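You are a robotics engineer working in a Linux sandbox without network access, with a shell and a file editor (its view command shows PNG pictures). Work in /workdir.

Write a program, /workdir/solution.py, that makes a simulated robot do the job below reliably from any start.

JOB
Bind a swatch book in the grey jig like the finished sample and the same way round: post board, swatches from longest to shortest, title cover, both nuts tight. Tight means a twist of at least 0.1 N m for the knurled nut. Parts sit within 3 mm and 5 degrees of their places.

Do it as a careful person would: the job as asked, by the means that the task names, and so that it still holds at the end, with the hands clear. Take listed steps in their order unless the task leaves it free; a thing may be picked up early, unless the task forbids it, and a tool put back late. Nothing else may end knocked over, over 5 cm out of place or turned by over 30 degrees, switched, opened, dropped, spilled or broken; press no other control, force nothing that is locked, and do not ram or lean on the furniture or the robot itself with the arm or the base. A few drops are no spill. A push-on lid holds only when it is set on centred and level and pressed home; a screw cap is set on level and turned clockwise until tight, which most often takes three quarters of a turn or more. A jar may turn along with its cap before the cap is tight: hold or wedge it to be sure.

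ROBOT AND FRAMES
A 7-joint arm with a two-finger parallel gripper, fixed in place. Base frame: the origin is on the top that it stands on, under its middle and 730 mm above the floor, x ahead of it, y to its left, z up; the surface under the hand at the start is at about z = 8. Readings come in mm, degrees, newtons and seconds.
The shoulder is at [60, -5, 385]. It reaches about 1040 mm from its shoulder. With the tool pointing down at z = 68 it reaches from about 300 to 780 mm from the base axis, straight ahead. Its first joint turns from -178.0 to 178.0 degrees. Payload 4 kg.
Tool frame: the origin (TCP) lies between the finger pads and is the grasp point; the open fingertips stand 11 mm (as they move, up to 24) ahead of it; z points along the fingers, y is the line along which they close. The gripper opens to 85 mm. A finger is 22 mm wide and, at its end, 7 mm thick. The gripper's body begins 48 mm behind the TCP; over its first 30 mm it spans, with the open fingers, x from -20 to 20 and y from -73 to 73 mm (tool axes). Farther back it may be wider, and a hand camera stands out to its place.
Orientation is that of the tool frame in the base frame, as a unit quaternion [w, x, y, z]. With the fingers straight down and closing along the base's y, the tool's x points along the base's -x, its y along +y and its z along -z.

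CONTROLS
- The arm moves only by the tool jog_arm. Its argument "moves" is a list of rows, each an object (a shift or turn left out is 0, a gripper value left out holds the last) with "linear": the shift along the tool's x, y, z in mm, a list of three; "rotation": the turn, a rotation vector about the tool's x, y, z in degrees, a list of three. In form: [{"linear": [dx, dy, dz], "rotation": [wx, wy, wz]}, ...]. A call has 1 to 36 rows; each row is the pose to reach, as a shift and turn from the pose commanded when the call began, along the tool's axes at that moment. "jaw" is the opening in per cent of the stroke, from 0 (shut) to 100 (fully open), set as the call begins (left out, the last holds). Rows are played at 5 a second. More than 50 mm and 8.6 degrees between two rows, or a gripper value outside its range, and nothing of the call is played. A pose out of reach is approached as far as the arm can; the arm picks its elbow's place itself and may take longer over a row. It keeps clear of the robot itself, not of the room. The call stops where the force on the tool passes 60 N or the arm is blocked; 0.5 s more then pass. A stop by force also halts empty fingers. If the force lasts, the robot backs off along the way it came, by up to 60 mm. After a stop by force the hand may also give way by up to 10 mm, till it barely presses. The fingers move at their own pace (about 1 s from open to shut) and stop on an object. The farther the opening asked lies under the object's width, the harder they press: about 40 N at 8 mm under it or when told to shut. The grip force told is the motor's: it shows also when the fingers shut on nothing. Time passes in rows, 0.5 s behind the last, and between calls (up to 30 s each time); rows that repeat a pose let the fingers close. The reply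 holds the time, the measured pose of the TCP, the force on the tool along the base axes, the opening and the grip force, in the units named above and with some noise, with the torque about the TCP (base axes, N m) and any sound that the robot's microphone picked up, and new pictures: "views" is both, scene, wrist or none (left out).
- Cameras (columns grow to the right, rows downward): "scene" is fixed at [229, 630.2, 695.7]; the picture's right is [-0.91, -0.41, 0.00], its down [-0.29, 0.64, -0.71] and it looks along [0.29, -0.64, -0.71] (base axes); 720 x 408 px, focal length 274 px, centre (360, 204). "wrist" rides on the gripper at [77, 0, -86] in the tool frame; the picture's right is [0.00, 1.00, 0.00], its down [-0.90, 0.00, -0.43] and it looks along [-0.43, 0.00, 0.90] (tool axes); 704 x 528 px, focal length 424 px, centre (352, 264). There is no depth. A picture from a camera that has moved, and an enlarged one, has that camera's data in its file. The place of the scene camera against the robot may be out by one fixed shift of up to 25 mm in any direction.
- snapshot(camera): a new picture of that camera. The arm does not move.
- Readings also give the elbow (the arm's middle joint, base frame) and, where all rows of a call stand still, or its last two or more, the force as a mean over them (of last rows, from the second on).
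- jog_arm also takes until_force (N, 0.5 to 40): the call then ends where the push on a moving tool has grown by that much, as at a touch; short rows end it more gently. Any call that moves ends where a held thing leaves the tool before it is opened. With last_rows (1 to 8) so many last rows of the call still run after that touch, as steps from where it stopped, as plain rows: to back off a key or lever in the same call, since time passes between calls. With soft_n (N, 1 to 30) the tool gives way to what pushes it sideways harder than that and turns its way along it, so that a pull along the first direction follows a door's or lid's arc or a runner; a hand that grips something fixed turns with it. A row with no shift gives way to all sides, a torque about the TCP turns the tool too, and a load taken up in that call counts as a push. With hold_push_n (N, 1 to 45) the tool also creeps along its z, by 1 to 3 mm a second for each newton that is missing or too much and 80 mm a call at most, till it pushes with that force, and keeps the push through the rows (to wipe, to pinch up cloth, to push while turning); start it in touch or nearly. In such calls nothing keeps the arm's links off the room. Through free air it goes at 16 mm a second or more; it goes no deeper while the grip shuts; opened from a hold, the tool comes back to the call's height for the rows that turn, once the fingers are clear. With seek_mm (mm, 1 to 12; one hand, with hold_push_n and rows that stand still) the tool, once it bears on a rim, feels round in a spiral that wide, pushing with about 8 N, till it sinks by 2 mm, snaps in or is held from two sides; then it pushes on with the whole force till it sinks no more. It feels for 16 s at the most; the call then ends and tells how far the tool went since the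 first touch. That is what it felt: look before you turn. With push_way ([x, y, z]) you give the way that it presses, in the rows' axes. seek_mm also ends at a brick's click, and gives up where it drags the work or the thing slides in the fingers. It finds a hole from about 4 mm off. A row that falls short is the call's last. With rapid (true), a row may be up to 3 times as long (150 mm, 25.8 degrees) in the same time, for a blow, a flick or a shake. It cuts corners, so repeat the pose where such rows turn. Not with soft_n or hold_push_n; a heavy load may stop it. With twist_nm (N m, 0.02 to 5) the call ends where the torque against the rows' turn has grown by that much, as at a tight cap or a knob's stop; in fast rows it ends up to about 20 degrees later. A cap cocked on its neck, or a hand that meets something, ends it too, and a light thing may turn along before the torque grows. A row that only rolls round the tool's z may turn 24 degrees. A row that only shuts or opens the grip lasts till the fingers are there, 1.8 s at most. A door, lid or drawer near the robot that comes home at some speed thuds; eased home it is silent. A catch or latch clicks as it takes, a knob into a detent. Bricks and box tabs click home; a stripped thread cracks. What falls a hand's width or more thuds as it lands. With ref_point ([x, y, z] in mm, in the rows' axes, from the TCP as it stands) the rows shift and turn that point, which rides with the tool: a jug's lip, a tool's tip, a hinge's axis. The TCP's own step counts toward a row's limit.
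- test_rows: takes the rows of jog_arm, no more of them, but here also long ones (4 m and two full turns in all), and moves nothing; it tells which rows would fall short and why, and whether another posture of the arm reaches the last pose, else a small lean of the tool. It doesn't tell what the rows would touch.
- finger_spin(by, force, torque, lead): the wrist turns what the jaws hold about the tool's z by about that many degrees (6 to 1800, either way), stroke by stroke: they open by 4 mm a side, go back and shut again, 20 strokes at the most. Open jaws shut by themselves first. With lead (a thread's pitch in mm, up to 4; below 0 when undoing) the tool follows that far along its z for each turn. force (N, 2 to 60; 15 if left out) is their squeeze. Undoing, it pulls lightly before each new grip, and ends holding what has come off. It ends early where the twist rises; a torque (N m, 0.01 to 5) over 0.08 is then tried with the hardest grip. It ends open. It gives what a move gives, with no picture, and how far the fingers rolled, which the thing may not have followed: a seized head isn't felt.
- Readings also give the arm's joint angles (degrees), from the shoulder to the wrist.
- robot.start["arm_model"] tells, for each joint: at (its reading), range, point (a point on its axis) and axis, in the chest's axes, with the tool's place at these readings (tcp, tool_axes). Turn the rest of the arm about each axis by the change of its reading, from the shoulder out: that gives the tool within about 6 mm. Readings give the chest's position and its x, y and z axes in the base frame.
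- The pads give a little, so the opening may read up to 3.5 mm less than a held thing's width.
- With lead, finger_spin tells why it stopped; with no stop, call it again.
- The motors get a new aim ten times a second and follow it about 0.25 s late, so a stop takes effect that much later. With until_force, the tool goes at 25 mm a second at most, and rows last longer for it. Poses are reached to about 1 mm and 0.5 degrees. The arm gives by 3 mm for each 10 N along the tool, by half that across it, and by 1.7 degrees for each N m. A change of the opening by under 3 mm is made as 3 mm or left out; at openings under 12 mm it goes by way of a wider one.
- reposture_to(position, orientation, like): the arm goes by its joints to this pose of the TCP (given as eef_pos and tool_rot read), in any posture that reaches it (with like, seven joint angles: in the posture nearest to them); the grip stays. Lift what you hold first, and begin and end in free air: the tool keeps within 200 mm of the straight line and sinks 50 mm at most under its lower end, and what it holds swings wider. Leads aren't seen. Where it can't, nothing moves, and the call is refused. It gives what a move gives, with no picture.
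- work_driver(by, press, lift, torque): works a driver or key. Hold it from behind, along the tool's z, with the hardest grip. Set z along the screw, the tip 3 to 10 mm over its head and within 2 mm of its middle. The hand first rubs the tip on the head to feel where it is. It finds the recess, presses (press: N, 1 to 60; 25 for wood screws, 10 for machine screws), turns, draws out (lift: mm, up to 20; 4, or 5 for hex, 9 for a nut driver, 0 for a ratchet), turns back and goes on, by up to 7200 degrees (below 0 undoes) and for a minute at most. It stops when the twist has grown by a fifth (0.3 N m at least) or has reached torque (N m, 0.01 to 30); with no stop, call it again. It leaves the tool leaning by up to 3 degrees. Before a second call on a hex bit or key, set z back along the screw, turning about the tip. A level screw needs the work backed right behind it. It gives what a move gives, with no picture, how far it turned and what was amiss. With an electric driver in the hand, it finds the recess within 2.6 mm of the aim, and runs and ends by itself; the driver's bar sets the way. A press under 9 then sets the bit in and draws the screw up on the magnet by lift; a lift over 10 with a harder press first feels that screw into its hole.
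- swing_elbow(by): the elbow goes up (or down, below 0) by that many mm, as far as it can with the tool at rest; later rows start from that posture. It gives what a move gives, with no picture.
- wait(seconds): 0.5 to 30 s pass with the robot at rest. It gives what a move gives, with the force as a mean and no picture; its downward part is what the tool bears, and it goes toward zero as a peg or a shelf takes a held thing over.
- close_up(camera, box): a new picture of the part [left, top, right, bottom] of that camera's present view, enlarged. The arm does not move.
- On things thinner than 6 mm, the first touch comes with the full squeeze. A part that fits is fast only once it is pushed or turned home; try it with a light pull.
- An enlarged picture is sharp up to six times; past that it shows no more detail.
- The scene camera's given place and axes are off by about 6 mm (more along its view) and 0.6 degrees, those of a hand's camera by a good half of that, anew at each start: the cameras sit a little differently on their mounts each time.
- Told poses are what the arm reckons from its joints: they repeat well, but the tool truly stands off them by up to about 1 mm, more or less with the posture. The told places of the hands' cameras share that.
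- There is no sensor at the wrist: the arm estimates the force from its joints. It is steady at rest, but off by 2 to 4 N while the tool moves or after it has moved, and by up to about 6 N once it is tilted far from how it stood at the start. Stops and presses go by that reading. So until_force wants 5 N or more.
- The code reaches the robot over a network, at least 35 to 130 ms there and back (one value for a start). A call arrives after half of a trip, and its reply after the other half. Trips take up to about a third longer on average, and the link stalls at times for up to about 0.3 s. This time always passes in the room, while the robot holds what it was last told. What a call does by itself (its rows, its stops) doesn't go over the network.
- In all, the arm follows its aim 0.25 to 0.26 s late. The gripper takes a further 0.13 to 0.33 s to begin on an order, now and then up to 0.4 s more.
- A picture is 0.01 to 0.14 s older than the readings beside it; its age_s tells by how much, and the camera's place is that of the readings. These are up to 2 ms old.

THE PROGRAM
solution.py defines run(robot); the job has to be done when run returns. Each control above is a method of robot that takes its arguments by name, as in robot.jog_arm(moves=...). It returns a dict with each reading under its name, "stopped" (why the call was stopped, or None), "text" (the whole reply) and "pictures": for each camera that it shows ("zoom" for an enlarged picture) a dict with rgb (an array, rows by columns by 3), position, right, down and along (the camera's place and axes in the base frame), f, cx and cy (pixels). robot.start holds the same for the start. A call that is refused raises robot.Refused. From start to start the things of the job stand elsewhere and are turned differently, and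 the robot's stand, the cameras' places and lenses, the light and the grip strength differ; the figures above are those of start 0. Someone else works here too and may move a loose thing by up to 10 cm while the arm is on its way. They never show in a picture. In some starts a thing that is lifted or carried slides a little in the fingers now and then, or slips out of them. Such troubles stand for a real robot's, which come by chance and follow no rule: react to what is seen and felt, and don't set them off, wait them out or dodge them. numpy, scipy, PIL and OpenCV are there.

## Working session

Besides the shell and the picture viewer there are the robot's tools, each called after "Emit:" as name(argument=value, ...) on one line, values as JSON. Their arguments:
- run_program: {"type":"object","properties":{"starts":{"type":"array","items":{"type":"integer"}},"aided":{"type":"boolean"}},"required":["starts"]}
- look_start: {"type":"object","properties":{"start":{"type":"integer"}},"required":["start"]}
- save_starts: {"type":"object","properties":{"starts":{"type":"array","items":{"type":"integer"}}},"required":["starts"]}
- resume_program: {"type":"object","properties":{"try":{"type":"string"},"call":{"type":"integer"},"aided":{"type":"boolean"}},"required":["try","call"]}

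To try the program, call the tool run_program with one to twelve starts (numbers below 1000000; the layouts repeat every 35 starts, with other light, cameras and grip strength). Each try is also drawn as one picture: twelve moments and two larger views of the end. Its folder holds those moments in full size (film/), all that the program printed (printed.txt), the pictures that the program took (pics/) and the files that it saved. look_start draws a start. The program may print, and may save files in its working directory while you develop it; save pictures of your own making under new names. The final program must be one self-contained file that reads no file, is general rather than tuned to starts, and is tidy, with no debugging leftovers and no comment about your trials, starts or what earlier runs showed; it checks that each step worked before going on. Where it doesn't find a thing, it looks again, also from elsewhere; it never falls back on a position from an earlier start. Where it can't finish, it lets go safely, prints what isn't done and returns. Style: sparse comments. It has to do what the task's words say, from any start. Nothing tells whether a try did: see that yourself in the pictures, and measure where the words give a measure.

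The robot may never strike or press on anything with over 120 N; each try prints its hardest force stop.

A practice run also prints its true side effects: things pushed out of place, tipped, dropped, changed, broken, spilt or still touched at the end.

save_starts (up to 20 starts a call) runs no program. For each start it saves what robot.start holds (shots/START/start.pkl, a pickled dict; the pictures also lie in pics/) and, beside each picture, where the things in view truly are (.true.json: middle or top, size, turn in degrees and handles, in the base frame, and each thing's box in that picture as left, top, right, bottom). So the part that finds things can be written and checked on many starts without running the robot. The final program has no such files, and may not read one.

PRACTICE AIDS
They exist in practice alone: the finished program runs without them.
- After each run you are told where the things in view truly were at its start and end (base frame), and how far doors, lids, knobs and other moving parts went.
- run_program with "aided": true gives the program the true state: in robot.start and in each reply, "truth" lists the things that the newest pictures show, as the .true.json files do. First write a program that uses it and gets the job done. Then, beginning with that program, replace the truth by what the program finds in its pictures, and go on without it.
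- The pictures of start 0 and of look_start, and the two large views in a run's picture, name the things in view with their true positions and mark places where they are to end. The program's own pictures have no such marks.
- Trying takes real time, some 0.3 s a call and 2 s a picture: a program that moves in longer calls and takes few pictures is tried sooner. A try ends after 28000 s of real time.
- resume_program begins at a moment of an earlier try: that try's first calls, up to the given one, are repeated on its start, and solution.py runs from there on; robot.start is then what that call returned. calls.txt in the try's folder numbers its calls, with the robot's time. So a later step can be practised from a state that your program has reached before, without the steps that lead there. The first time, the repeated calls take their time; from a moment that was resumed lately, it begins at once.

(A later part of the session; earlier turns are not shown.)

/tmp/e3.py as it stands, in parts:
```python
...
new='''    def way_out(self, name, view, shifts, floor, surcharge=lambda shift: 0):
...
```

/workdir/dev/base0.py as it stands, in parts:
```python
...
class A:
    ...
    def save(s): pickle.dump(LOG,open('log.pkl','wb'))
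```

Emit:
run_program(starts=[124,125,126,127,128,129,130,131,132,133,134])

```text
start 124: the program ran to its end; ended at 879 s after 248 calls; force stops 0; side effects: none; picture: runs/076_start124/film.png
truly, at the start (base frame, mm): post board middle [507.0, 167.0, 31.0], turned -82.0 degrees; paper swatch middle [275.0, 171.0, 10.0], turned -174.0 degrees; paper swatch middle [713.0, 166.0, 10.0], turned 175.0 degrees; paper swatch middle [257.0, 338.0, 10.0], turned -174.0 degrees; paper swatch middle [699.0, -2.0, 10.0], turned 175.0 degrees; paper swatch middle [284.0, 87.0, 10.0], turned -174.0 degrees; paper swatch middle [719.0, 249.0, 10.0], turned 175.0 degrees; paper swatch middle [706.0, 82.0, 10.0], turned 175.0 degrees; title cover middle [266.0, 254.0, 10.0], turned -174.0 degrees; knurled nut middle [421.0, 247.0, 6.0], turned -65.0 degrees; knurled nut middle [318.0, 1.0, 6.0], turned -97.0 degrees; slat rest middle [480.0, 320.0, 4.0], turned -180.0 degrees; slat rest middle [271.0, 213.0, 4.0], turned -174.0 degrees
truly, at the end (base frame, mm): post board middle [480.0, 140.0, 31.0], turned 180.0 degrees; paper swatch middle [485.0, 140.0, 13.0], turned 180.0 degrees; paper swatch middle [490.0, 139.0, 18.0], turned 180.0 degrees; paper swatch middle [495.0, 140.0, 22.0], turned 180.0 degrees; paper swatch middle [500.0, 139.0, 27.0], turned 180.0 degrees; paper swatch middle [505.0, 139.0, 31.0], turned -180.0 degrees; paper swatch middle [510.0, 140.0, 36.0], turned -180.0 degrees; paper swatch middle [515.0, 140.0, 40.0], turned 180.0 degrees; title cover middle [520.0, 140.0, 44.0], turned 180.0 degrees; knurled nut middle [489.0, 125.0, 51.0], turned -106.0 degrees; knurled nut middle [551.0, 125.0, 51.0], turned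 -113.0 degrees; finished sample middle [497.0, -27.0, 37.0], turned -165.0 degrees; slat rest middle [480.0, 320.0, 4.0], turned -180.0 degrees; slat rest middle [709.0, 124.0, 4.0], turned 175.0 degrees; slat rest middle [271.0, 213.0, 4.0], turned -174.0 degrees
truly, parts that move: second left window sash turns from 0 (shut) to 80 (open) degrees: 0 at the start, 0 to 0 on the way, 0 at the end
The swatch book is bound and both nuts are tight.

start 125: the program ran to its end; ended at 804 s after 245 calls; force stops 0; side effects: none; picture: runs/076_start125/film.png
truly, at the start (base frame, mm): post board middle [483.0, 235.0, 27.0], turned 95.0 degrees; paper swatch middle [217.0, 126.0, 10.0], turned 172.0 degrees; paper swatch middle [697.0, 174.0, 10.0], turned -177.0 degrees; paper swatch middle [239.0, 293.0, 10.0], turned 172.0 degrees; paper swatch middle [705.0, 6.0, 10.0], turned -177.0 degrees; paper swatch middle [206.0, 43.0, 10.0], turned 172.0 degrees; paper swatch middle [693.0, 258.0, 10.0], turned -177.0 degrees; paper swatch middle [701.0, 90.0, 10.0], turned -177.0 degrees; title cover middle [228.0, 210.0, 10.0], turned 172.0 degrees; knurled nut middle [592.0, 61.0, 6.0], turned -129.0 degrees; knurled nut middle [445.0, -6.0, 6.0], turned -63.0 degrees; finished sample middle [418.0, -103.0, 37.0], turned 169.0 degrees; slat rest middle [699.0, 132.0, 4.0], turned -177.0 degrees; second left window handle middle [235.0, -279.0, 447.0], turned to 0.0 degrees (shut 0.0, open 90.0); slat rest middle [481.0, 290.0, 4.0], turned -176.0 degrees; second left window sash middle [489.0, -353.0, 585.0], turned to 0.0 degrees (shut 0.0, open 80.0)
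truly, at the end (base frame, mm): post board middle [480.0, 90.0, 31.0], turned 180.0 degrees; paper swatch middle [485.0, 90.0, 13.0], turned 180.0 degrees; paper swatch middle [490.0, 90.0, 18.0], turned 180.0 degrees; paper swatch middle [496.0, 90.0, 22.0], turned 180.0 degrees; paper swatch middle [500.0, 90.0, 27.0], turned 180.0 degrees; paper swatch middle [506.0, 89.0, 31.0], turned -180.0 degrees; paper swatch middle [511.0, 90.0, 36.0], turned 180.0 degrees; paper swatch middle [516.0, 90.0, 40.0], turned -180.0 degrees; title cover middle [521.0, 90.0, 44.0], turned 180.0 degrees; knurled nut middle [551.0, 75.0, 51.0], turned -122.0 degrees; knurled nut middle [489.0, 75.0, 51.0], turned -74.0 degrees; finished sample middle [418.0, -103.0, 37.0], turned 169.0 degrees; slat rest middle [481.0, 290.0, 4.0], turned -176.0 degrees; slat rest middle [699.0, 132.0, 4.0], turned -177.0 degrees; slat rest middle [223.0, 168.0, 4.0], turned 172.0 degrees
truly, parts that move: second left window handle turns from 0 (shut) to 90 (open) degrees: 0 at the start, 0 to 0 on the way, 0 at the end; second left window sash turns from 0 (shut) to 80 (open) degrees: 0 at the start, 0 to 0 on the way, 0 at the end
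The swatch book is bound and both nuts are tight.

start 126: the program ran to its end; ended at 820 s after 243 calls; force stops 0; side effects: none; picture: runs/076_start126/film.png
truly, at the start (base frame, mm): post board middle [599.0, 199.0, 31.0], turned -119.0 degrees; paper swatch middle [309.0, 77.0, 10.0], turned 165.0 degrees; paper swatch middle [753.0, 136.0, 10.0], turned 176.0 degrees; paper swatch middle [352.0, 240.0, 10.0], turned 165.0 degrees; paper swatch middle [740.0, -31.0, 10.0], turned 176.0 degrees; paper swatch middle [287.0, -4.0, 10.0], turned 165.0 degrees; paper swatch middle [759.0, 220.0, 10.0], turned 176.0 degrees; paper swatch middle [747.0, 52.0, 10.0], turned 176.0 degrees; title cover middle [330.0, 159.0, 10.0], turned 165.0 degrees; knurled nut middle [408.0, -159.0, 6.0], turned -46.0 degrees; knurled nut middle [604.0, 104.0, 6.0], turned 127.0 degrees; slat rest middle [530.0, 220.0, 4.0], turned 180.0 degrees; slat rest middle [320.0, 118.0, 4.0], turned 165.0 degrees
truly, at the end (base frame, mm): post board middle [530.0, 40.0, 31.0], turned 180.0 degrees; paper swatch middle [535.0, 40.0, 13.0], turned 180.0 degrees; paper swatch middle [540.0, 40.0, 18.0], turned -180.0 degrees; paper swatch middle [546.0, 40.0, 22.0], turned 180.0 degrees; paper swatch middle [551.0, 40.0, 27.0], turned 180.0 degrees; paper swatch middle [556.0, 40.0, 31.0], turned 180.0 degrees; paper swatch middle [561.0, 40.0, 36.0], turned 180.0 degrees; paper swatch middle [566.0, 41.0, 40.0], turned 180.0 degrees; title cover middle [571.0, 40.0, 44.0], turned 180.0 degrees; knurled nut middle [539.0, 25.0, 51.0], turned -53.0 degrees; knurled nut middle [601.0, 25.0, 51.0], turned 38.0 degrees; finished sample middle [546.0,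 -104.0, 37.0], turned -156.0 degrees; slat rest middle [530.0, 220.0, 4.0], turned -180.0 degrees; slat rest middle [750.0, 94.0, 4.0], turned 176.0 degrees; slat rest middle [320.0, 118.0, 4.0], turned 165.0 degrees
truly, parts that move: second left window handle turns from 0 (shut) to 90 (open) degrees: 0 at the start, 0 to 0 on the way, 0 at the end
The swatch book is bound and both nuts are tight.

start 127: the program ran to its end; ended at 836 s after 255 calls; force stops 0; side effects: none; picture: runs/076_start127/film.png
truly, at the start (base frame, mm): post board middle [543.0, 329.0, 31.0], turned -156.0 degrees; paper swatch middle [312.0, 150.0, 10.0], turned -177.0 degrees; paper swatch middle [738.0, 209.0, 10.0], turned -164.0 degrees; paper swatch middle [304.0, 318.0, 10.0], turned -177.0 degrees; paper swatch middle [783.0, 47.0, 10.0], turned -164.0 degrees; paper swatch middle [316.0, 66.0, 10.0], turned -177.0 degrees; paper swatch middle [715.0, 290.0, 10.0], turned -164.0 degrees; paper swatch middle [760.0, 128.0, 10.0], turned -164.0 degrees; title cover middle [308.0, 234.0, 10.0], turned -177.0 degrees; knurled nut middle [611.0, 78.0, 6.0], turned 84.0 degrees; knurled nut middle [597.0, 227.0, 6.0], turned 176.0 degrees; second left window handle middle [285.0, -229.0, 447.0], turned to 0.0 degrees (shut 0.0, open 90.0); finished sample middle [511.0, 4.0, 37.0], turned -178.0 degrees; second left window sash middle [539.0, -303.0, 585.0], turned to 0.0 degrees (shut 0.0, open 80.0)
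truly, at the end (base frame, mm): post board middle [530.0, 140.0, 31.0], turned 180.0 degrees; paper swatch middle [535.0, 140.0, 13.0], turned 180.0 degrees; paper swatch middle [540.0, 140.0, 18.0], turned 180.0 degrees; paper swatch middle [545.0, 140.0, 22.0], turned 180.0 degrees; paper swatch middle [551.0, 140.0, 27.0], turned 179.0 degrees; paper swatch middle [556.0, 140.0, 31.0], turned 179.0 degrees; paper swatch middle [560.0, 140.0, 36.0], turned 179.0 degrees; paper swatch middle [565.0, 140.0, 40.0], turned 180.0 degrees; title cover middle [570.0, 140.0, 44.0], turned -180.0 degrees; knurled nut middle [601.0, 125.0, 51.0], turned 112.0 degrees; knurled nut middle [539.0, 125.0, 51.0], turned 145.0 degrees; finished sample middle [511.0, 4.0, 37.0], turned -178.0 degrees; slat rest middle [530.0, 320.0, 4.0], turned 180.0 degrees; slat rest middle [749.0, 168.0, 4.0], turned -164.0 degrees; slat rest middle [310.0, 192.0, 4.0], turned -177.0 degrees
truly, parts that move: second left window handle turns from 0 (shut) to 90 (open) degrees: 0 at the start, 0 to 0 on the way, 0 at the end; second left window sash turns from 0 (shut) to 80 (open) degrees: 0 at the start, 0 to 0 on the way, 0 at the end
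The swatch book is bound and both nuts are tight.

start 128: the program ran to its end; ended at 846 s after 254 calls; force stops 0; side effects: none; picture: runs/076_start128/film.png
truly, at the start (base frame, mm): post board middle [526.0, 317.0, 31.0], turned 160.0 degrees; paper swatch middle [263.0, 61.0, 10.0], turned 180.0 degrees; paper swatch middle [752.0, 195.0, 10.0], turned 176.0 degrees; paper swatch middle [264.0, 229.0, 10.0], turned 180.0 degrees; paper swatch middle [741.0, 27.0, 10.0], turned 176.0 degrees; paper swatch middle [263.0, -23.0, 10.0], turned 180.0 degrees; paper swatch middle [757.0, 279.0, 10.0], turned 176.0 degrees; paper swatch middle [746.0, 111.0, 10.0], turned 176.0 degrees; title cover middle [263.0, 145.0, 10.0], turned 180.0 degrees; knurled nut middle [618.0, 232.0, 6.0], turned -57.0 degrees; knurled nut middle [629.0, -6.0, 6.0], turned -71.0 degrees; second left window handle middle [285.0, -229.0, 447.0], turned to 0.0 degrees (shut 0.0, open 90.0); finished sample middle [494.0, 18.0, 37.0], turned 171.0 degrees; second left window sash middle [539.0, -303.0, 585.0], turned to 0.0 degrees (shut 0.0, open 80.0)
truly, at the end (base frame, mm): post board middle [530.0, 140.0, 31.0], turned 180.0 degrees; paper swatch middle [535.0, 140.0, 13.0], turned 180.0 degrees; paper swatch middle [540.0, 140.0, 18.0], turned 180.0 degrees; paper swatch middle [545.0, 140.0, 22.0], turned 180.0 degrees; paper swatch middle [550.0, 139.0, 27.0], turned 180.0 degrees; paper swatch middle [555.0, 140.0, 31.0], turned 180.0 degrees; paper swatch middle [560.0, 140.0, 36.0], turned 180.0 degrees; paper swatch middle [566.0, 140.0, 40.0], turned -180.0 degrees; title cover middle [571.0, 139.0, 44.0], turned 180.0 degrees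; knurled nut middle [601.0, 125.0, 51.0], turned -64.0 degrees; knurled nut middle [539.0, 125.0, 51.0], turned -71.0 degrees; finished sample middle [494.0, 18.0, 37.0], turned 171.0 degrees; slat rest middle [749.0, 153.0, 4.0], turned 176.0 degrees; slat rest middle [557.0, 338.0, 4.0], turned 178.0 degrees; slat rest middle [263.0, 103.0, 4.0], turned 180.0 degrees
truly, parts that move: second left window handle turns from 0 (shut) to 90 (open) degrees: 0 at the start, 0 to 0 on the way, 0 at the end; second left window sash turns from 0 (shut) to 80 (open) degrees: 0 at the start, 0 to 0 on the way, 0 at the end
The swatch book is bound and both nuts are tight.

start 129: the program ran to its end; ended at 1366 s after 288 calls; force stops 0; side effects: none; picture: runs/076_start129/film.png
truly, at the start (base frame, mm): post board middle [462.0, 276.0, 30.0], turned 177.0 degrees; paper swatch middle [242.0, 119.0, 10.0], turned 179.0 degrees; paper swatch middle [695.0, 179.0, 10.0], turned 173.0 degrees; paper swatch middle [245.0, 287.0, 10.0], turned 179.0 degrees; paper swatch middle [675.0, 12.0, 10.0], turned 173.0 degrees; paper swatch middle [240.0, 35.0, 10.0], turned 179.0 degrees; paper swatch middle [704.0, 262.0, 10.0], turned 173.0 degrees; paper swatch middle [685.0, 95.0, 10.0], turned 173.0 degrees; title cover middle [243.0, 203.0, 10.0], turned 179.0 degrees; knurled nut middle [552.0, 74.0, 6.0], turned 113.0 degrees; knurled nut middle [367.0, 344.0, 6.0], turned -78.0 degrees; slat rest middle [480.0, 320.0, 4.0], turned -180.0 degrees; slat rest middle [690.0, 137.0, 4.0], turned 173.0 degrees; slat rest middle [242.0, 161.0, 4.0], turned 179.0 degrees; finished sample middle [431.0, -61.0, 37.0], turned -157.0 degrees
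truly, at the end (base frame, mm): post board middle [480.0, 140.0, 31.0], turned 180.0 degrees; paper swatch middle [485.0, 140.0, 13.0], turned 180.0 degrees; paper swatch middle [490.0, 140.0, 18.0], turned -180.0 degrees; paper swatch middle [495.0, 140.0, 22.0], turned 180.0 degrees; paper swatch middle [500.0, 140.0, 27.0], turned 180.0 degrees; paper swatch middle [505.0, 140.0, 31.0], turned 179.0 degrees; paper swatch middle [510.0, 140.0, 36.0], turned 179.0 degrees; paper swatch middle [514.0, 140.0, 40.0], turned 179.0 degrees; title cover middle [520.0, 140.0, 44.0], turned 179.0 degrees; knurled nut middle [551.0, 125.0, 51.0], turned 42.0 degrees; knurled nut middle [489.0, 125.0, 51.0], turned -126.0 degrees; finished sample middle [431.0, -61.0, 37.0], turned -157.0 degrees; slat rest middle [480.0, 320.0, 4.0], turned 180.0 degrees; slat rest middle [690.0, 137.0, 4.0], turned 173.0 degrees; slat rest middle [242.0, 161.0, 4.0], turned 179.0 degrees
truly, parts that move: second left window handle turns from 0 (shut) to 90 (open) degrees: 0 at the start, 0 to 0 on the way, 0 at the end; second left window sash turns from 0 (shut) to 80 (open) degrees: 0 at the start, 0 to 0 on the way, 0 at the end
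The swatch book is bound and both nuts are tight.

start 130: the program ran to its end; ended at 834 s after 244 calls; force stops 0; side effects: none; picture: runs/076_start130/film.png
truly, at the start (base frame, mm): post board middle [595.0, 284.0, 32.0], turned 26.0 degrees; paper swatch middle [291.0, 27.0, 10.0], turned -178.0 degrees; paper swatch middle [760.0, 102.0, 10.0], turned -180.0 degrees; paper swatch middle [284.0, 195.0, 10.0], turned -178.0 degrees; paper swatch middle [760.0, -66.0, 10.0], turned -180.0 degrees; paper swatch middle [294.0, -57.0, 10.0], turned -178.0 degrees; paper swatch middle [759.0, 186.0, 10.0], turned -180.0 degrees; paper swatch middle [760.0, 18.0, 10.0], turned -180.0 degrees; title cover middle [288.0, 111.0, 10.0], turned -178.0 degrees; knurled nut middle [547.0, 27.0, 6.0], turned -67.0 degrees; knurled nut middle [383.0, 114.0, 6.0], turned -46.0 degrees; finished sample middle [510.0, -99.0, 37.0], turned -169.0 degrees; second left window sash middle [539.0, -353.0, 585.0], turned to 0.0 degrees (shut 0.0, open 80.0); slat rest middle [289.0, 69.0, 4.0], turned -178.0 degrees
truly, at the end (base frame, mm): post board middle [530.0, 90.0, 31.0], turned 180.0 degrees; paper swatch middle [535.0, 90.0, 13.0], turned 180.0 degrees; paper swatch middle [541.0, 90.0, 18.0], turned 180.0 degrees; paper swatch middle [546.0, 90.0, 22.0], turned 180.0 degrees; paper swatch middle [550.0, 90.0, 27.0], turned 180.0 degrees; paper swatch middle [556.0, 90.0, 31.0], turned 179.0 degrees; paper swatch middle [560.0, 90.0, 36.0], turned 179.0 degrees; paper swatch middle [565.0, 90.0, 40.0], turned 180.0 degrees; title cover middle [570.0, 90.0, 44.0], turned 180.0 degrees; knurled nut middle [601.0, 75.0, 51.0], turned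 -145.0 degrees; knurled nut middle [539.0, 75.0, 51.0], turned -69.0 degrees; finished sample middle [510.0, -99.0, 37.0], turned -169.0 degrees; slat rest middle [535.0, 263.0, 4.0], turned 180.0 degrees; slat rest middle [760.0, 60.0, 4.0], turned -180.0 degrees; slat rest middle [289.0, 69.0, 4.0], turned -178.0 degrees
truly, parts that move: second left window sash turns from 0 (shut) to 80 (open) degrees: 0 at the start, 0 to 0 on the way, 0 at the end
The swatch book is bound and both nuts are tight.

start 131: the program ran to its end; ended at 840 s after 253 calls; force stops 0; side effects: none; picture: runs/076_start131/film.png
truly, at the start (base frame, mm): post board middle [569.0, 304.0, 30.0], turned 50.0 degrees; paper swatch middle [286.0, 149.0, 10.0], turned 165.0 degrees; paper swatch middle [756.0, 193.0, 10.0], turned 163.0 degrees; paper swatch middle [328.0, 312.0, 10.0], turned 165.0 degrees; paper swatch middle [708.0, 33.0, 10.0], turned 163.0 degrees; paper swatch middle [265.0, 68.0, 10.0], turned 165.0 degrees; paper swatch middle [781.0, 274.0, 10.0], turned 163.0 degrees; paper swatch middle [732.0, 113.0, 10.0], turned 163.0 degrees; title cover middle [307.0, 230.0, 10.0], turned 165.0 degrees; knurled nut middle [462.0, -123.0, 6.0], turned 52.0 degrees; knurled nut middle [418.0, 108.0, 6.0], turned 45.0 degrees; finished sample middle [513.0, -24.0, 37.0], turned -178.0 degrees; second left window handle middle [285.0, -229.0, 447.0], turned to 0.0 degrees (shut 0.0, open 90.0); slat rest middle [296.0, 190.0, 4.0], turned 165.0 degrees; slat rest middle [744.0, 153.0, 4.0], turned 163.0 degrees; second left window sash middle [539.0, -303.0, 585.0], turned to 0.0 degrees (shut 0.0, open 80.0)
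truly, at the end (base frame, mm): post board middle [530.0, 140.0, 31.0], turned 180.0 degrees; paper swatch middle [535.0, 140.0, 13.0], turned 180.0 degrees; paper swatch middle [540.0, 140.0, 18.0], turned 180.0 degrees; paper swatch middle [545.0, 140.0, 22.0], turned 180.0 degrees; paper swatch middle [550.0, 140.0, 27.0], turned 179.0 degrees; paper swatch middle [555.0, 140.0, 31.0], turned 179.0 degrees; paper swatch middle [560.0, 140.0, 36.0], turned 179.0 degrees; paper swatch middle [565.0, 139.0, 40.0], turned 180.0 degrees; title cover middle [570.0, 140.0, 44.0], turned 180.0 degrees; knurled nut middle [539.0, 125.0, 51.0], turned 128.0 degrees; knurled nut middle [601.0, 125.0, 51.0], turned 27.0 degrees; finished sample middle [513.0, -24.0, 37.0], turned -178.0 degrees; slat rest middle [530.0, 320.0, 4.0], turned 180.0 degrees; slat rest middle [744.0, 153.0, 4.0], turned 163.0 degrees; slat rest middle [296.0, 190.0, 4.0], turned 165.0 degrees
truly, parts that move: second left window handle turns from 0 (shut) to 90 (open) degrees: 0 at the start, 0 to 0 on the way, 0 at the end; second left window sash turns from 0 (shut) to 80 (open) degrees: 0 at the start, 0 to 0 on the way, 0 at the end
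The swatch book is bound and both nuts are tight.

start 132: the program ran to its end; ended at 938 s after 290 calls; force stops 0; side effects: none; picture: runs/076_start132/film.png
truly, at the start (base frame, mm): post board middle [588.0, 291.0, 31.0], turned -24.0 degrees; paper swatch middle [317.0, 82.0, 10.0], turned -169.0 degrees; paper swatch middle [781.0, 184.0, 10.0], turned 176.0 degrees; paper swatch middle [285.0, 247.0, 10.0], turned -169.0 degrees; paper swatch middle [769.0, 17.0, 10.0], turned 176.0 degrees; paper swatch middle [333.0, -1.0, 10.0], turned -169.0 degrees; paper swatch middle [788.0, 268.0, 10.0], turned 176.0 degrees; paper swatch middle [775.0, 101.0, 10.0], turned 176.0 degrees; title cover middle [301.0, 164.0, 10.0], turned -169.0 degrees; knurled nut middle [555.0, 176.0, 6.0], turned -14.0 degrees; knurled nut middle [487.0, 171.0, 6.0], turned -66.0 degrees; slat rest middle [548.0, 264.0, 4.0], turned 173.0 degrees; slat rest middle [309.0, 123.0, 4.0], turned -169.0 degrees
truly, at the end (base frame, mm): post board middle [530.0, 90.0, 31.0], turned 180.0 degrees; paper swatch middle [534.0, 90.0, 13.0], turned 180.0 degrees; paper swatch middle [540.0, 90.0, 18.0], turned 180.0 degrees; paper swatch middle [545.0, 90.0, 22.0], turned 180.0 degrees; paper swatch middle [550.0, 89.0, 27.0], turned 180.0 degrees; paper swatch middle [555.0, 90.0, 31.0], turned 180.0 degrees; paper swatch middle [560.0, 90.0, 36.0], turned 179.0 degrees; paper swatch middle [565.0, 90.0, 40.0], turned 180.0 degrees; title cover middle [571.0, 90.0, 44.0], turned 179.0 degrees; knurled nut middle [539.0, 75.0, 51.0], turned 91.0 degrees; knurled nut middle [601.0, 75.0, 51.0], turned -100.0 degrees; finished sample middle [550.0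, -22.0, 37.0], turned 166.0 degrees; slat rest middle [549.0, 264.0, 4.0], turned 172.0 degrees; slat rest middle [309.0, 123.0, 4.0], turned -169.0 degrees; slat rest middle [778.0, 143.0, 4.0], turned 176.0 degrees
truly, parts that move: second left window handle turns from 0 (shut) to 90 (open) degrees: 0 at the start, 0 to 0 on the way, 0 at the end; second left window sash turns from 0 (shut) to 80 (open) degrees: 0 at the start, 0 to 0 on the way, 0 at the end
The swatch book is bound and both nuts are tight.

start 133: the program ran to its end; ended at 859 s after 252 calls; force stops 0; side effects: none; picture: runs/076_start133/film.png
truly, at the start (base frame, mm): post board middle [584.0, 318.0, 31.0], turned -165.0 degrees; paper swatch middle [307.0, 114.0, 10.0], turned 170.0 degrees; paper swatch middle [729.0, 111.0, 10.0], turned 174.0 degrees; paper swatch middle [337.0, 280.0, 10.0], turned 170.0 degrees; paper swatch middle [711.0, -56.0, 10.0], turned 174.0 degrees; paper swatch middle [292.0, 32.0, 10.0], turned 170.0 degrees; paper swatch middle [738.0, 194.0, 10.0], turned 174.0 degrees; paper swatch middle [720.0, 27.0, 10.0], turned 174.0 degrees; title cover middle [322.0, 197.0, 10.0], turned 170.0 degrees; knurled nut middle [441.0, 226.0, 6.0], turned -101.0 degrees; knurled nut middle [596.0, 204.0, 6.0], turned 38.0 degrees; slat rest middle [530.0, 320.0, 4.0], turned -180.0 degrees; slat rest middle [314.0, 156.0, 4.0], turned 170.0 degrees; finished sample middle [503.0, -61.0, 37.0], turned -176.0 degrees; slat rest middle [725.0, 69.0, 4.0], turned 174.0 degrees
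truly, at the end (base frame, mm): post board middle [530.0, 140.0, 31.0], turned 180.0 degrees; paper swatch middle [535.0, 140.0, 13.0], turned 180.0 degrees; paper swatch middle [540.0, 140.0, 18.0], turned 180.0 degrees; paper swatch middle [545.0, 140.0, 22.0], turned 179.0 degrees; paper swatch middle [550.0, 140.0, 27.0], turned 179.0 degrees; paper swatch middle [555.0, 140.0, 31.0], turned 179.0 degrees; paper swatch middle [560.0, 140.0, 36.0], turned 179.0 degrees; paper swatch middle [565.0, 140.0, 40.0], turned 180.0 degrees; title cover middle [570.0, 140.0, 44.0], turned 179.0 degrees; knurled nut middle [539.0, 125.0, 51.0], turned -150.0 degrees; knurled nut middle [601.0, 125.0, 51.0], turned -29.0 degrees; finished sample middle [503.0, -61.0, 37.0], turned -176.0 degrees; slat rest middle [725.0, 69.0, 4.0], turned 174.0 degrees; slat rest middle [530.0, 320.0, 4.0], turned 180.0 degrees; slat rest middle [314.0, 156.0, 4.0], turned 170.0 degrees
truly, parts that move: second left window handle turns from 0 (shut) to 90 (open) degrees: 0 at the start, 0 to 0 on the way, 0 at the end; second left window sash turns from 0 (shut) to 80 (open) degrees: 0 at the start, 0 to 0 on the way, 0 at the end
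The swatch book is bound and both nuts are tight.

start 134: the program ran to its end; ended at 832 s after 253 calls; force stops 0; side effects: none; picture: runs/076_start134/film.png
truly, at the start (base frame, mm): post board middle [457.0, 92.0, 31.0], turned 179.0 degrees; paper swatch middle [237.0, -207.0, 10.0], turned 161.0 degrees; paper swatch middle [724.0, -85.0, 10.0], turned -177.0 degrees; paper swatch middle [293.0, -49.0, 10.0], turned 161.0 degrees; paper swatch middle [731.0, -253.0, 10.0], turned -177.0 degrees; paper swatch middle [210.0, -287.0, 10.0], turned 161.0 degrees; paper swatch middle [720.0, -1.0, 10.0], turned -177.0 degrees; paper swatch middle [727.0, -169.0, 10.0], turned -177.0 degrees; title cover middle [265.0, -128.0, 10.0], turned 161.0 degrees; knurled nut middle [560.0, -53.0, 6.0], turned 154.0 degrees; knurled nut middle [610.0, -50.0, 6.0], turned 152.0 degrees; slat rest middle [457.0, 92.0, 4.0], turned 179.0 degrees
truly, at the end (base frame, mm): post board middle [480.0, -110.0, 31.0], turned 180.0 degrees; paper swatch middle [485.0, -110.0, 13.0], turned 180.0 degrees; paper swatch middle [490.0, -110.0, 18.0], turned 179.0 degrees; paper swatch middle [495.0, -110.0, 22.0], turned 180.0 degrees; paper swatch middle [500.0, -110.0, 27.0], turned 180.0 degrees; paper swatch middle [505.0, -110.0, 31.0], turned 179.0 degrees; paper swatch middle [510.0, -110.0, 36.0], turned 179.0 degrees; paper swatch middle [515.0, -110.0, 40.0], turned 179.0 degrees; title cover middle [520.0, -110.0, 44.0], turned 179.0 degrees; knurled nut middle [551.0, -125.0, 51.0], turned -163.0 degrees; knurled nut middle [489.0, -125.0, 51.0], turned 129.0 degrees; finished sample middle [488.0, -296.0, 37.0], turned -153.0 degrees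; slat rest middle [457.0, 92.0, 4.0], turned 179.0 degrees; slat rest middle [725.0, -127.0, 4.0], turned -177.0 degrees; slat rest middle [251.0, -168.0, 4.0], turned 161.0 degrees
truly, parts that move: second left window handle turns from 0 (shut) to 90 (open) degrees: 0 at the start, 0 to 0 on the way, 0 at the end; second left window sash turns from 0 (shut) to 80 (open) degrees: 0 at the start, 0 to 0 on the way, 0 at the end
The swatch book is bound and both nuts are tight.
```

```bash
cd /workdir; md5sum solution.py final_v3k.py; wc -l solution.py; ls -d runs/076_*; for d in runs/076_*; do echo "== $d: calls $(wc -l < $d/calls.txt) spins $(grep -c finger_spin $d/calls.txt)"; cat $d/printed.txt | head -20; done
```

```text
c93ac28f6edcb1f1d96e2eff94c1ac13  solution.py
c93ac28f6edcb1f1d96e2eff94c1ac13  final_v3k.py
2144 solution.py
runs/076_start124
runs/076_start125
runs/076_start126
runs/076_start127
runs/076_start128
runs/076_start129
runs/076_start130
runs/076_start131
runs/076_start132
runs/076_start133
runs/076_start134
== runs/076_start124: calls 248 spins 6
The swatch book is bound and both nuts are tight.
== runs/076_start125: calls 245 spins 6
The swatch book is bound and both nuts are tight.
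== runs/076_start126: calls 243 spins 6
The swatch book is bound and both nuts are tight.
== runs/076_start127: calls 255 spins 6
The swatch book is bound and both nuts are tight.
== runs/076_start128: calls 254 spins 6
The swatch book is bound and both nuts are tight.
== runs/076_start129: calls 288 spins 13
The swatch book is bound and both nuts are tight.
== runs/076_start130: calls 244 spins 6
The swatch book is bound and both nuts are tight.
== runs/076_start131: calls 253 spins 6
The swatch book is bound and both nuts are tight.
== runs/076_start132: calls 290 spins 6
The swatch book is bound and both nuts are tight.
== runs/076_start133: calls 252 spins 6
The swatch book is bound and both nuts are tight.
== runs/076_start134: calls 253 spins 6
The swatch book is bound and both nuts are tight.
```

```bash
cd /workdir; for d in runs/076_*; do echo "== $d"; ls $d/pics | grep wrist | grep png | sed 's/_.*//' | awk '{n=$1+0; if(NR>1) printf "%d ", n-p; else printf "[%d] ", n; p=n} END{print ""}'; done; ls runs/076_start129; head -30 runs/076_start129/calls.txt
```

```text
== runs/076_start124
[0] 4 1 2 1 2 1 2 2 2 2 2 2 1 8 1 8 2 2 7 2 4 6 2 1 7 3 3 6 2 1 7 2 4 5 3 1 6 3 3 6 2 1 7 2 3 6 2 1 7 2 3 5 3 1 6 3 3 5 1 1 7 2 3 6 1 2 5 1 4 16 1 2 2 5 1 4 16 1 
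== runs/076_start125
[0] 4 1 2 1 2 1 2 2 8 1 8 3 1 8 3 4 6 3 1 7 3 3 7 2 1 7 3 3 6 2 1 7 3 3 6 2 1 7 2 4 5 3 1 7 2 3 6 2 1 7 2 3 6 1 1 6 3 3 5 1 3 5 1 3 18 1 2 2 5 2 3 17 1 
== runs/076_start126
[0] 4 1 2 1 2 1 2 2 8 1 8 2 2 7 3 4 6 2 2 7 2 4 6 2 2 7 2 3 6 2 2 6 3 3 6 2 1 7 2 4 5 2 2 6 3 3 5 2 2 6 2 4 5 1 1 7 2 3 6 1 2 6 1 3 17 1 2 2 5 2 3 16 1 
== runs/076_start127
[0] 4 1 2 1 2 1 2 2 8 1 8 2 2 7 3 4 6 2 2 7 3 3 6 2 2 7 2 4 5 3 1 7 2 4 5 3 1 7 2 3 6 2 1 7 2 4 5 2 1 7 2 4 5 1 1 7 2 3 6 1 2 7 1 2 1 3 5 1 4 16 1 2 2 5 1 4 16 1 
== runs/076_start128
[0] 4 1 2 1 2 1 2 2 8 1 8 2 2 7 3 4 6 2 2 7 2 4 6 2 2 7 2 4 5 3 1 7 2 4 5 2 2 6 3 3 6 2 1 7 2 3 6 2 1 7 2 3 6 1 1 6 4 1 1 7 2 3 5 1 3 5 1 3 17 1 2 2 5 1 4 16 1 
== runs/076_start129
[0] 4 1 2 1 2 1 2 2 8 1 8 2 2 7 3 4 6 2 2 7 3 3 6 2 2 7 2 4 6 2 1 7 3 3 6 2 1 7 2 4 5 3 1 7 2 3 6 2 1 7 2 3 6 1 1 6 3 3 5 1 3 5 1 4 19 1 12 1 2 2 5 1 3 25 1 17 1 9 1 
== runs/076_start130
[0] 4 1 2 1 2 1 2 2 10 1 7 3 1 8 3 4 6 2 2 7 3 3 6 2 2 7 2 4 5 3 1 7 2 4 5 3 1 7 2 3 6 2 1 7 2 4 5 2 1 7 2 4 5 1 1 7 2 3 6 1 2 6 1 3 16 1 2 2 5 1 4 16 1 
== runs/076_start131
[0] 4 1 2 1 2 1 2 2 8 2 7 3 1 8 3 4 6 2 2 7 3 3 6 2 2 7 2 4 5 3 1 7 2 4 5 6 2 2 6 3 3 6 2 1 7 2 3 6 2 1 7 2 3 6 1 1 6 3 3 5 6 1 2 5 2 3 16 1 2 2 5 2 3 16 1 
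== runs/076_start132
[0] 4 1 2 1 2 1 4 1 10 1 7 3 1 8 2 4 6 2 2 7 2 4 6 2 2 7 2 3 6 2 2 6 3 3 6 2 1 7 2 4 5 2 1 7 2 4 5 2 2 8 1 1 7 2 4 5 1 1 7 2 3 6 5 1 2 6 1 3 17 1 2 2 5 1 4 2 3 2 3 2 3 2 3 2 4 2 3 16 1 
== runs/076_start133
[0] 4 1 2 1 2 1 2 2 8 1 8 2 2 7 3 4 6 2 2 7 3 3 6 2 2 7 2 4 5 3 1 7 2 4 5 3 1 7 2 3 6 2 1 7 2 4 5 2 1 7 2 4 5 1 1 7 2 3 6 1 2 6 1 3 17 1 2 2 3 1 2 1 3 5 1 3 16 1 
== runs/076_start134
[0] 4 1 2 1 2 1 2 2 8 1 8 2 2 7 3 4 6 2 2 7 3 3 3 2 2 1 7 3 3 6 2 1 7 3 3 6 2 1 7 2 4 5 3 1 6 3 3 5 3 1 6 3 3 5 1 2 6 2 4 5 1 2 6 1 3 18 1 2 2 3 1 2 1 3 5 1 3 17 1 
calls.txt
film
film.png
pics
printed.txt
solution.py
1 2.1 s jog_arm
2 11.5 s reposture_to
3 13.5 s jog_arm
4 18.9 s jog_arm
5 21.4 s jog_arm
6 25.0 s jog_arm
7 28.6 s jog_arm
8 32.3 s jog_arm
9 57.3 s jog_arm
10 59.0 s jog_arm
11 60.0 s jog_arm
12 63.1 s jog_arm
13 63.9 s jog_arm
14 66.2 s jog_arm
15 68.4 s jog_arm
16 70.8 s jog_arm
17 72.7 s jog_arm
18 74.0 s jog_arm
19 76.2 s jog_arm
20 78.4 s jog_arm
21 79.3 s jog_arm
22 80.3 s jog_arm
23 82.6 s jog_arm
24 83.5 s jog_arm
25 85.8 s jog_arm
26 87.7 s jog_arm
27 88.5 s jog_arm
28 90.3 s jog_arm
29 91.1 s jog_arm
30 93.0 s jog_arm
```

```bash
cd /workdir; mkdir -p /tmp/insp; cat > /tmp/insp/m.py <<'E'
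import sys,glob,os
from PIL import Image, ImageDraw
def mont(out, items, cols=4, w=440):
    ims=[]
    for st,lo,hi in items:
        for f in sorted(glob.glob(f'runs/076_start{st}/pics/*wrist*.png')):
            n=int(os.path.basename(f).split('_')[0])
            if lo<=n<=hi:
                im=Image.open(f).convert('RGB'); h=int(w*im.height/im.width)
                im=im.resize((w,h)); d=ImageDraw.Draw(im); d.rectangle([0,0,90,14],fill='black'); d.text((2,1),f'{st} #{n}',fill='yellow'); ims.append(im)
    h=ims[0].height; rows=(len(ims)+cols-1)//cols
    M=Image.new('RGB',(cols*w,rows*h))
    for i,im in enumerate(ims): M.paste(im,((i%cols)*w,(i//cols)*h))
    M.save(out); print(out,len(ims))
a=sys.argv[2:]
mont(sys.argv[1],[tuple(map(int,x.split(':'))) for x in a])
E
for s in 127 128 129 131 132 133 134; do echo "== $s: $(ls runs/076_start$s/pics | grep wrist | grep png | sed 's/_.*//' | awk '$1+0>60{printf "%d ", $1+0}')"; done; sed -n '186,290p' runs/076_start129/calls.txt | awk '{printf "%s:%s:%s  ", $1,$2,$4} END{print ""}'
```

```text
== 127: 67 70 73 79 81 83 90 92 96 101 104 105 112 114 118 123 126 127 134 136 139 145 147 148 155 157 161 166 168 169 176 178 182 187 188 189 196 198 201 207 208 210 217 218 220 221 224 229 230 234 250 251 253 255 260 261 265 281 282 
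== 128: 67 69 73 79 81 83 90 92 96 101 104 105 112 114 118 123 125 127 133 136 139 145 147 148 155 157 160 166 168 169 176 178 181 187 188 189 195 199 200 201 208 210 213 218 219 222 227 228 231 248 249 251 253 258 259 263 279 280 
== 129: 67 70 73 79 81 83 90 92 96 102 104 105 112 115 118 124 126 127 134 136 140 145 148 149 156 158 161 167 169 170 177 179 182 188 189 190 196 199 202 207 208 211 216 217 221 240 241 253 254 256 258 263 264 267 292 293 310 311 320 321 
== 131: 61 68 71 74 80 82 84 91 93 97 102 105 106 113 115 119 124 130 132 134 140 143 146 152 154 155 162 164 167 173 175 176 183 185 188 194 195 196 202 205 208 213 219 220 222 227 229 232 248 249 251 253 258 260 263 279 280 
== 132: 62 69 71 75 81 83 85 92 94 97 103 105 107 113 116 119 125 127 128 135 137 141 146 148 149 156 158 162 167 169 171 179 180 181 188 190 194 199 200 201 208 210 213 219 224 225 227 233 234 237 254 255 257 259 264 265 269 271 274 276 279 281 284 286 289 291 295 297 300 316 317 
== 133: 67 70 73 79 81 83 90 92 96 101 104 105 112 114 118 123 126 127 134 136 139 145 147 148 155 157 161 166 168 169 176 178 182 187 188 189 196 198 201 207 208 210 216 217 220 237 238 240 242 245 246 248 249 252 257 258 261 277 278 
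== 134: 67 70 73 76 78 80 81 88 91 94 100 102 103 110 113 116 122 124 125 132 134 138 143 146 147 153 156 159 164 167 168 174 177 180 185 186 188 194 196 200 205 206 208 214 215 218 236 237 239 241 244 245 247 248 251 256 257 260 277 278 
186:365.6:jog_arm  187:367.7:jog_arm  188:368.6:jog_arm  189:369.4:jog_arm  190:370.6:jog_arm  191:371.3:jog_arm  192:373.5:jog_arm  193:436.1:finger_spin  194:507.9:finger_spin  195:570.5:finger_spin  196:635.4:finger_spin  197:636.7:jog_arm  198:637.7:jog_arm  199:638.5:jog_arm  200:643.2:jog_arm  201:645.6:jog_arm  202:647.2:jog_arm  203:649.0:jog_arm  204:649.8:jog_arm  205:651.9:jog_arm  206:719.4:finger_spin  207:784.6:finger_spin  208:786.0:jog_arm  209:787.0:jog_arm  210:787.9:jog_arm  211:792.9:jog_arm  212:795.0:jog_arm  213:796.7:jog_arm  214:797.6:jog_arm  215:800.5:jog_arm  216:801.9:jog_arm  217:803.2:jog_arm  218:804.5:jog_arm  219:807.2:jog_arm  220:809.8:jog_arm  221:811.1:jog_arm  222:815.8:jog_arm  223:817.4:jog_arm  224:818.5:jog_arm  225:820.6:jog_arm  226:821.9:jog_arm  227:824.0:jog_arm  228:825.0:jog_arm  229:825.8:jog_arm  230:826.9:jog_arm  231:827.7:jog_arm  232:829.9:jog_arm  233:892.8:finger_spin  234:964.1:finger_spin  235:1032.9:finger_spin  236:1103.4:finger_spin  237:1104.8:jog_arm  238:1105.7:jog_arm  239:1106.5:jog_arm  240:1108.8:jog_arm  241:1110.0:jog_arm  242:1110.7:jog_arm  243:1112.1:jog_arm  244:1113.4:jog_arm  245:1122.5:reposture_to  246:1124.8:jog_arm  247:1126.5:jog_arm  248:1128.2:jog_arm  249:1129.0:jog_arm  250:1131.2:jog_arm  251:1190.8:finger_spin  252:1258.2:finger_spin  253:1259.8:jog_arm  254:1260.7:jog_arm  255:1261.5:jog_arm  256:1264.2:jog_arm  257:1265.4:jog_arm  258:1266.2:jog_arm  259:1267.5:jog_arm  260:1269.4:jog_arm  261:1279.1:reposture_to  262:1281.4:jog_arm  263:1283.1:jog_arm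  264:1284.8:jog_arm  265:1285.6:jog_arm  266:1287.8:jog_arm  267:1324.2:finger_spin  268:1326.0:jog_arm  269:1327.0:jog_arm  270:1327.7:jog_arm  271:1333.1:jog_arm  272:1334.8:jog_arm  273:1336.3:jog_arm  274:1337.1:jog_arm  275:1339.2:jog_arm  276:1341.6:jog_arm  277:1345.6:jog_arm  278:1347.5:jog_arm  279:1348.5:jog_arm  280:1349.3:jog_arm  281:1351.8:jog_arm  282:1352.6:jog_arm  283:1354.8:jog_arm  284:1357.1:jog_arm  285:1361.1:jog_arm  286:1363.1:jog_arm  287:1364.0:jog_arm  288:1365.5:jog_arm  
```

```bash
cd /workdir; python3 /tmp/insp/m.py /tmp/insp/a.png 127:210:234 128:189:213; python3 /tmp/insp/m.py /tmp/insp/b.png 129:211:321; python3 /tmp/insp/m.py /tmp/insp/c.png 132:169:199 131:119:134 131:208:222;  python3 /tmp/insp/m.py /tmp/insp/d.png 132:255:317; python3 /tmp/insp/m.py /tmp/insp/e.png 133:240:258 134:241:257; python3 /tmp/insp/m.py /tmp/insp/f.png 134:59:94 124:14:40
```

```text
/tmp/insp/a.png 17
/tmp/insp/b.png 19
/tmp/insp/c.png 19
/tmp/insp/d.png 20
/tmp/insp/e.png 17
/tmp/insp/f.png 19
```

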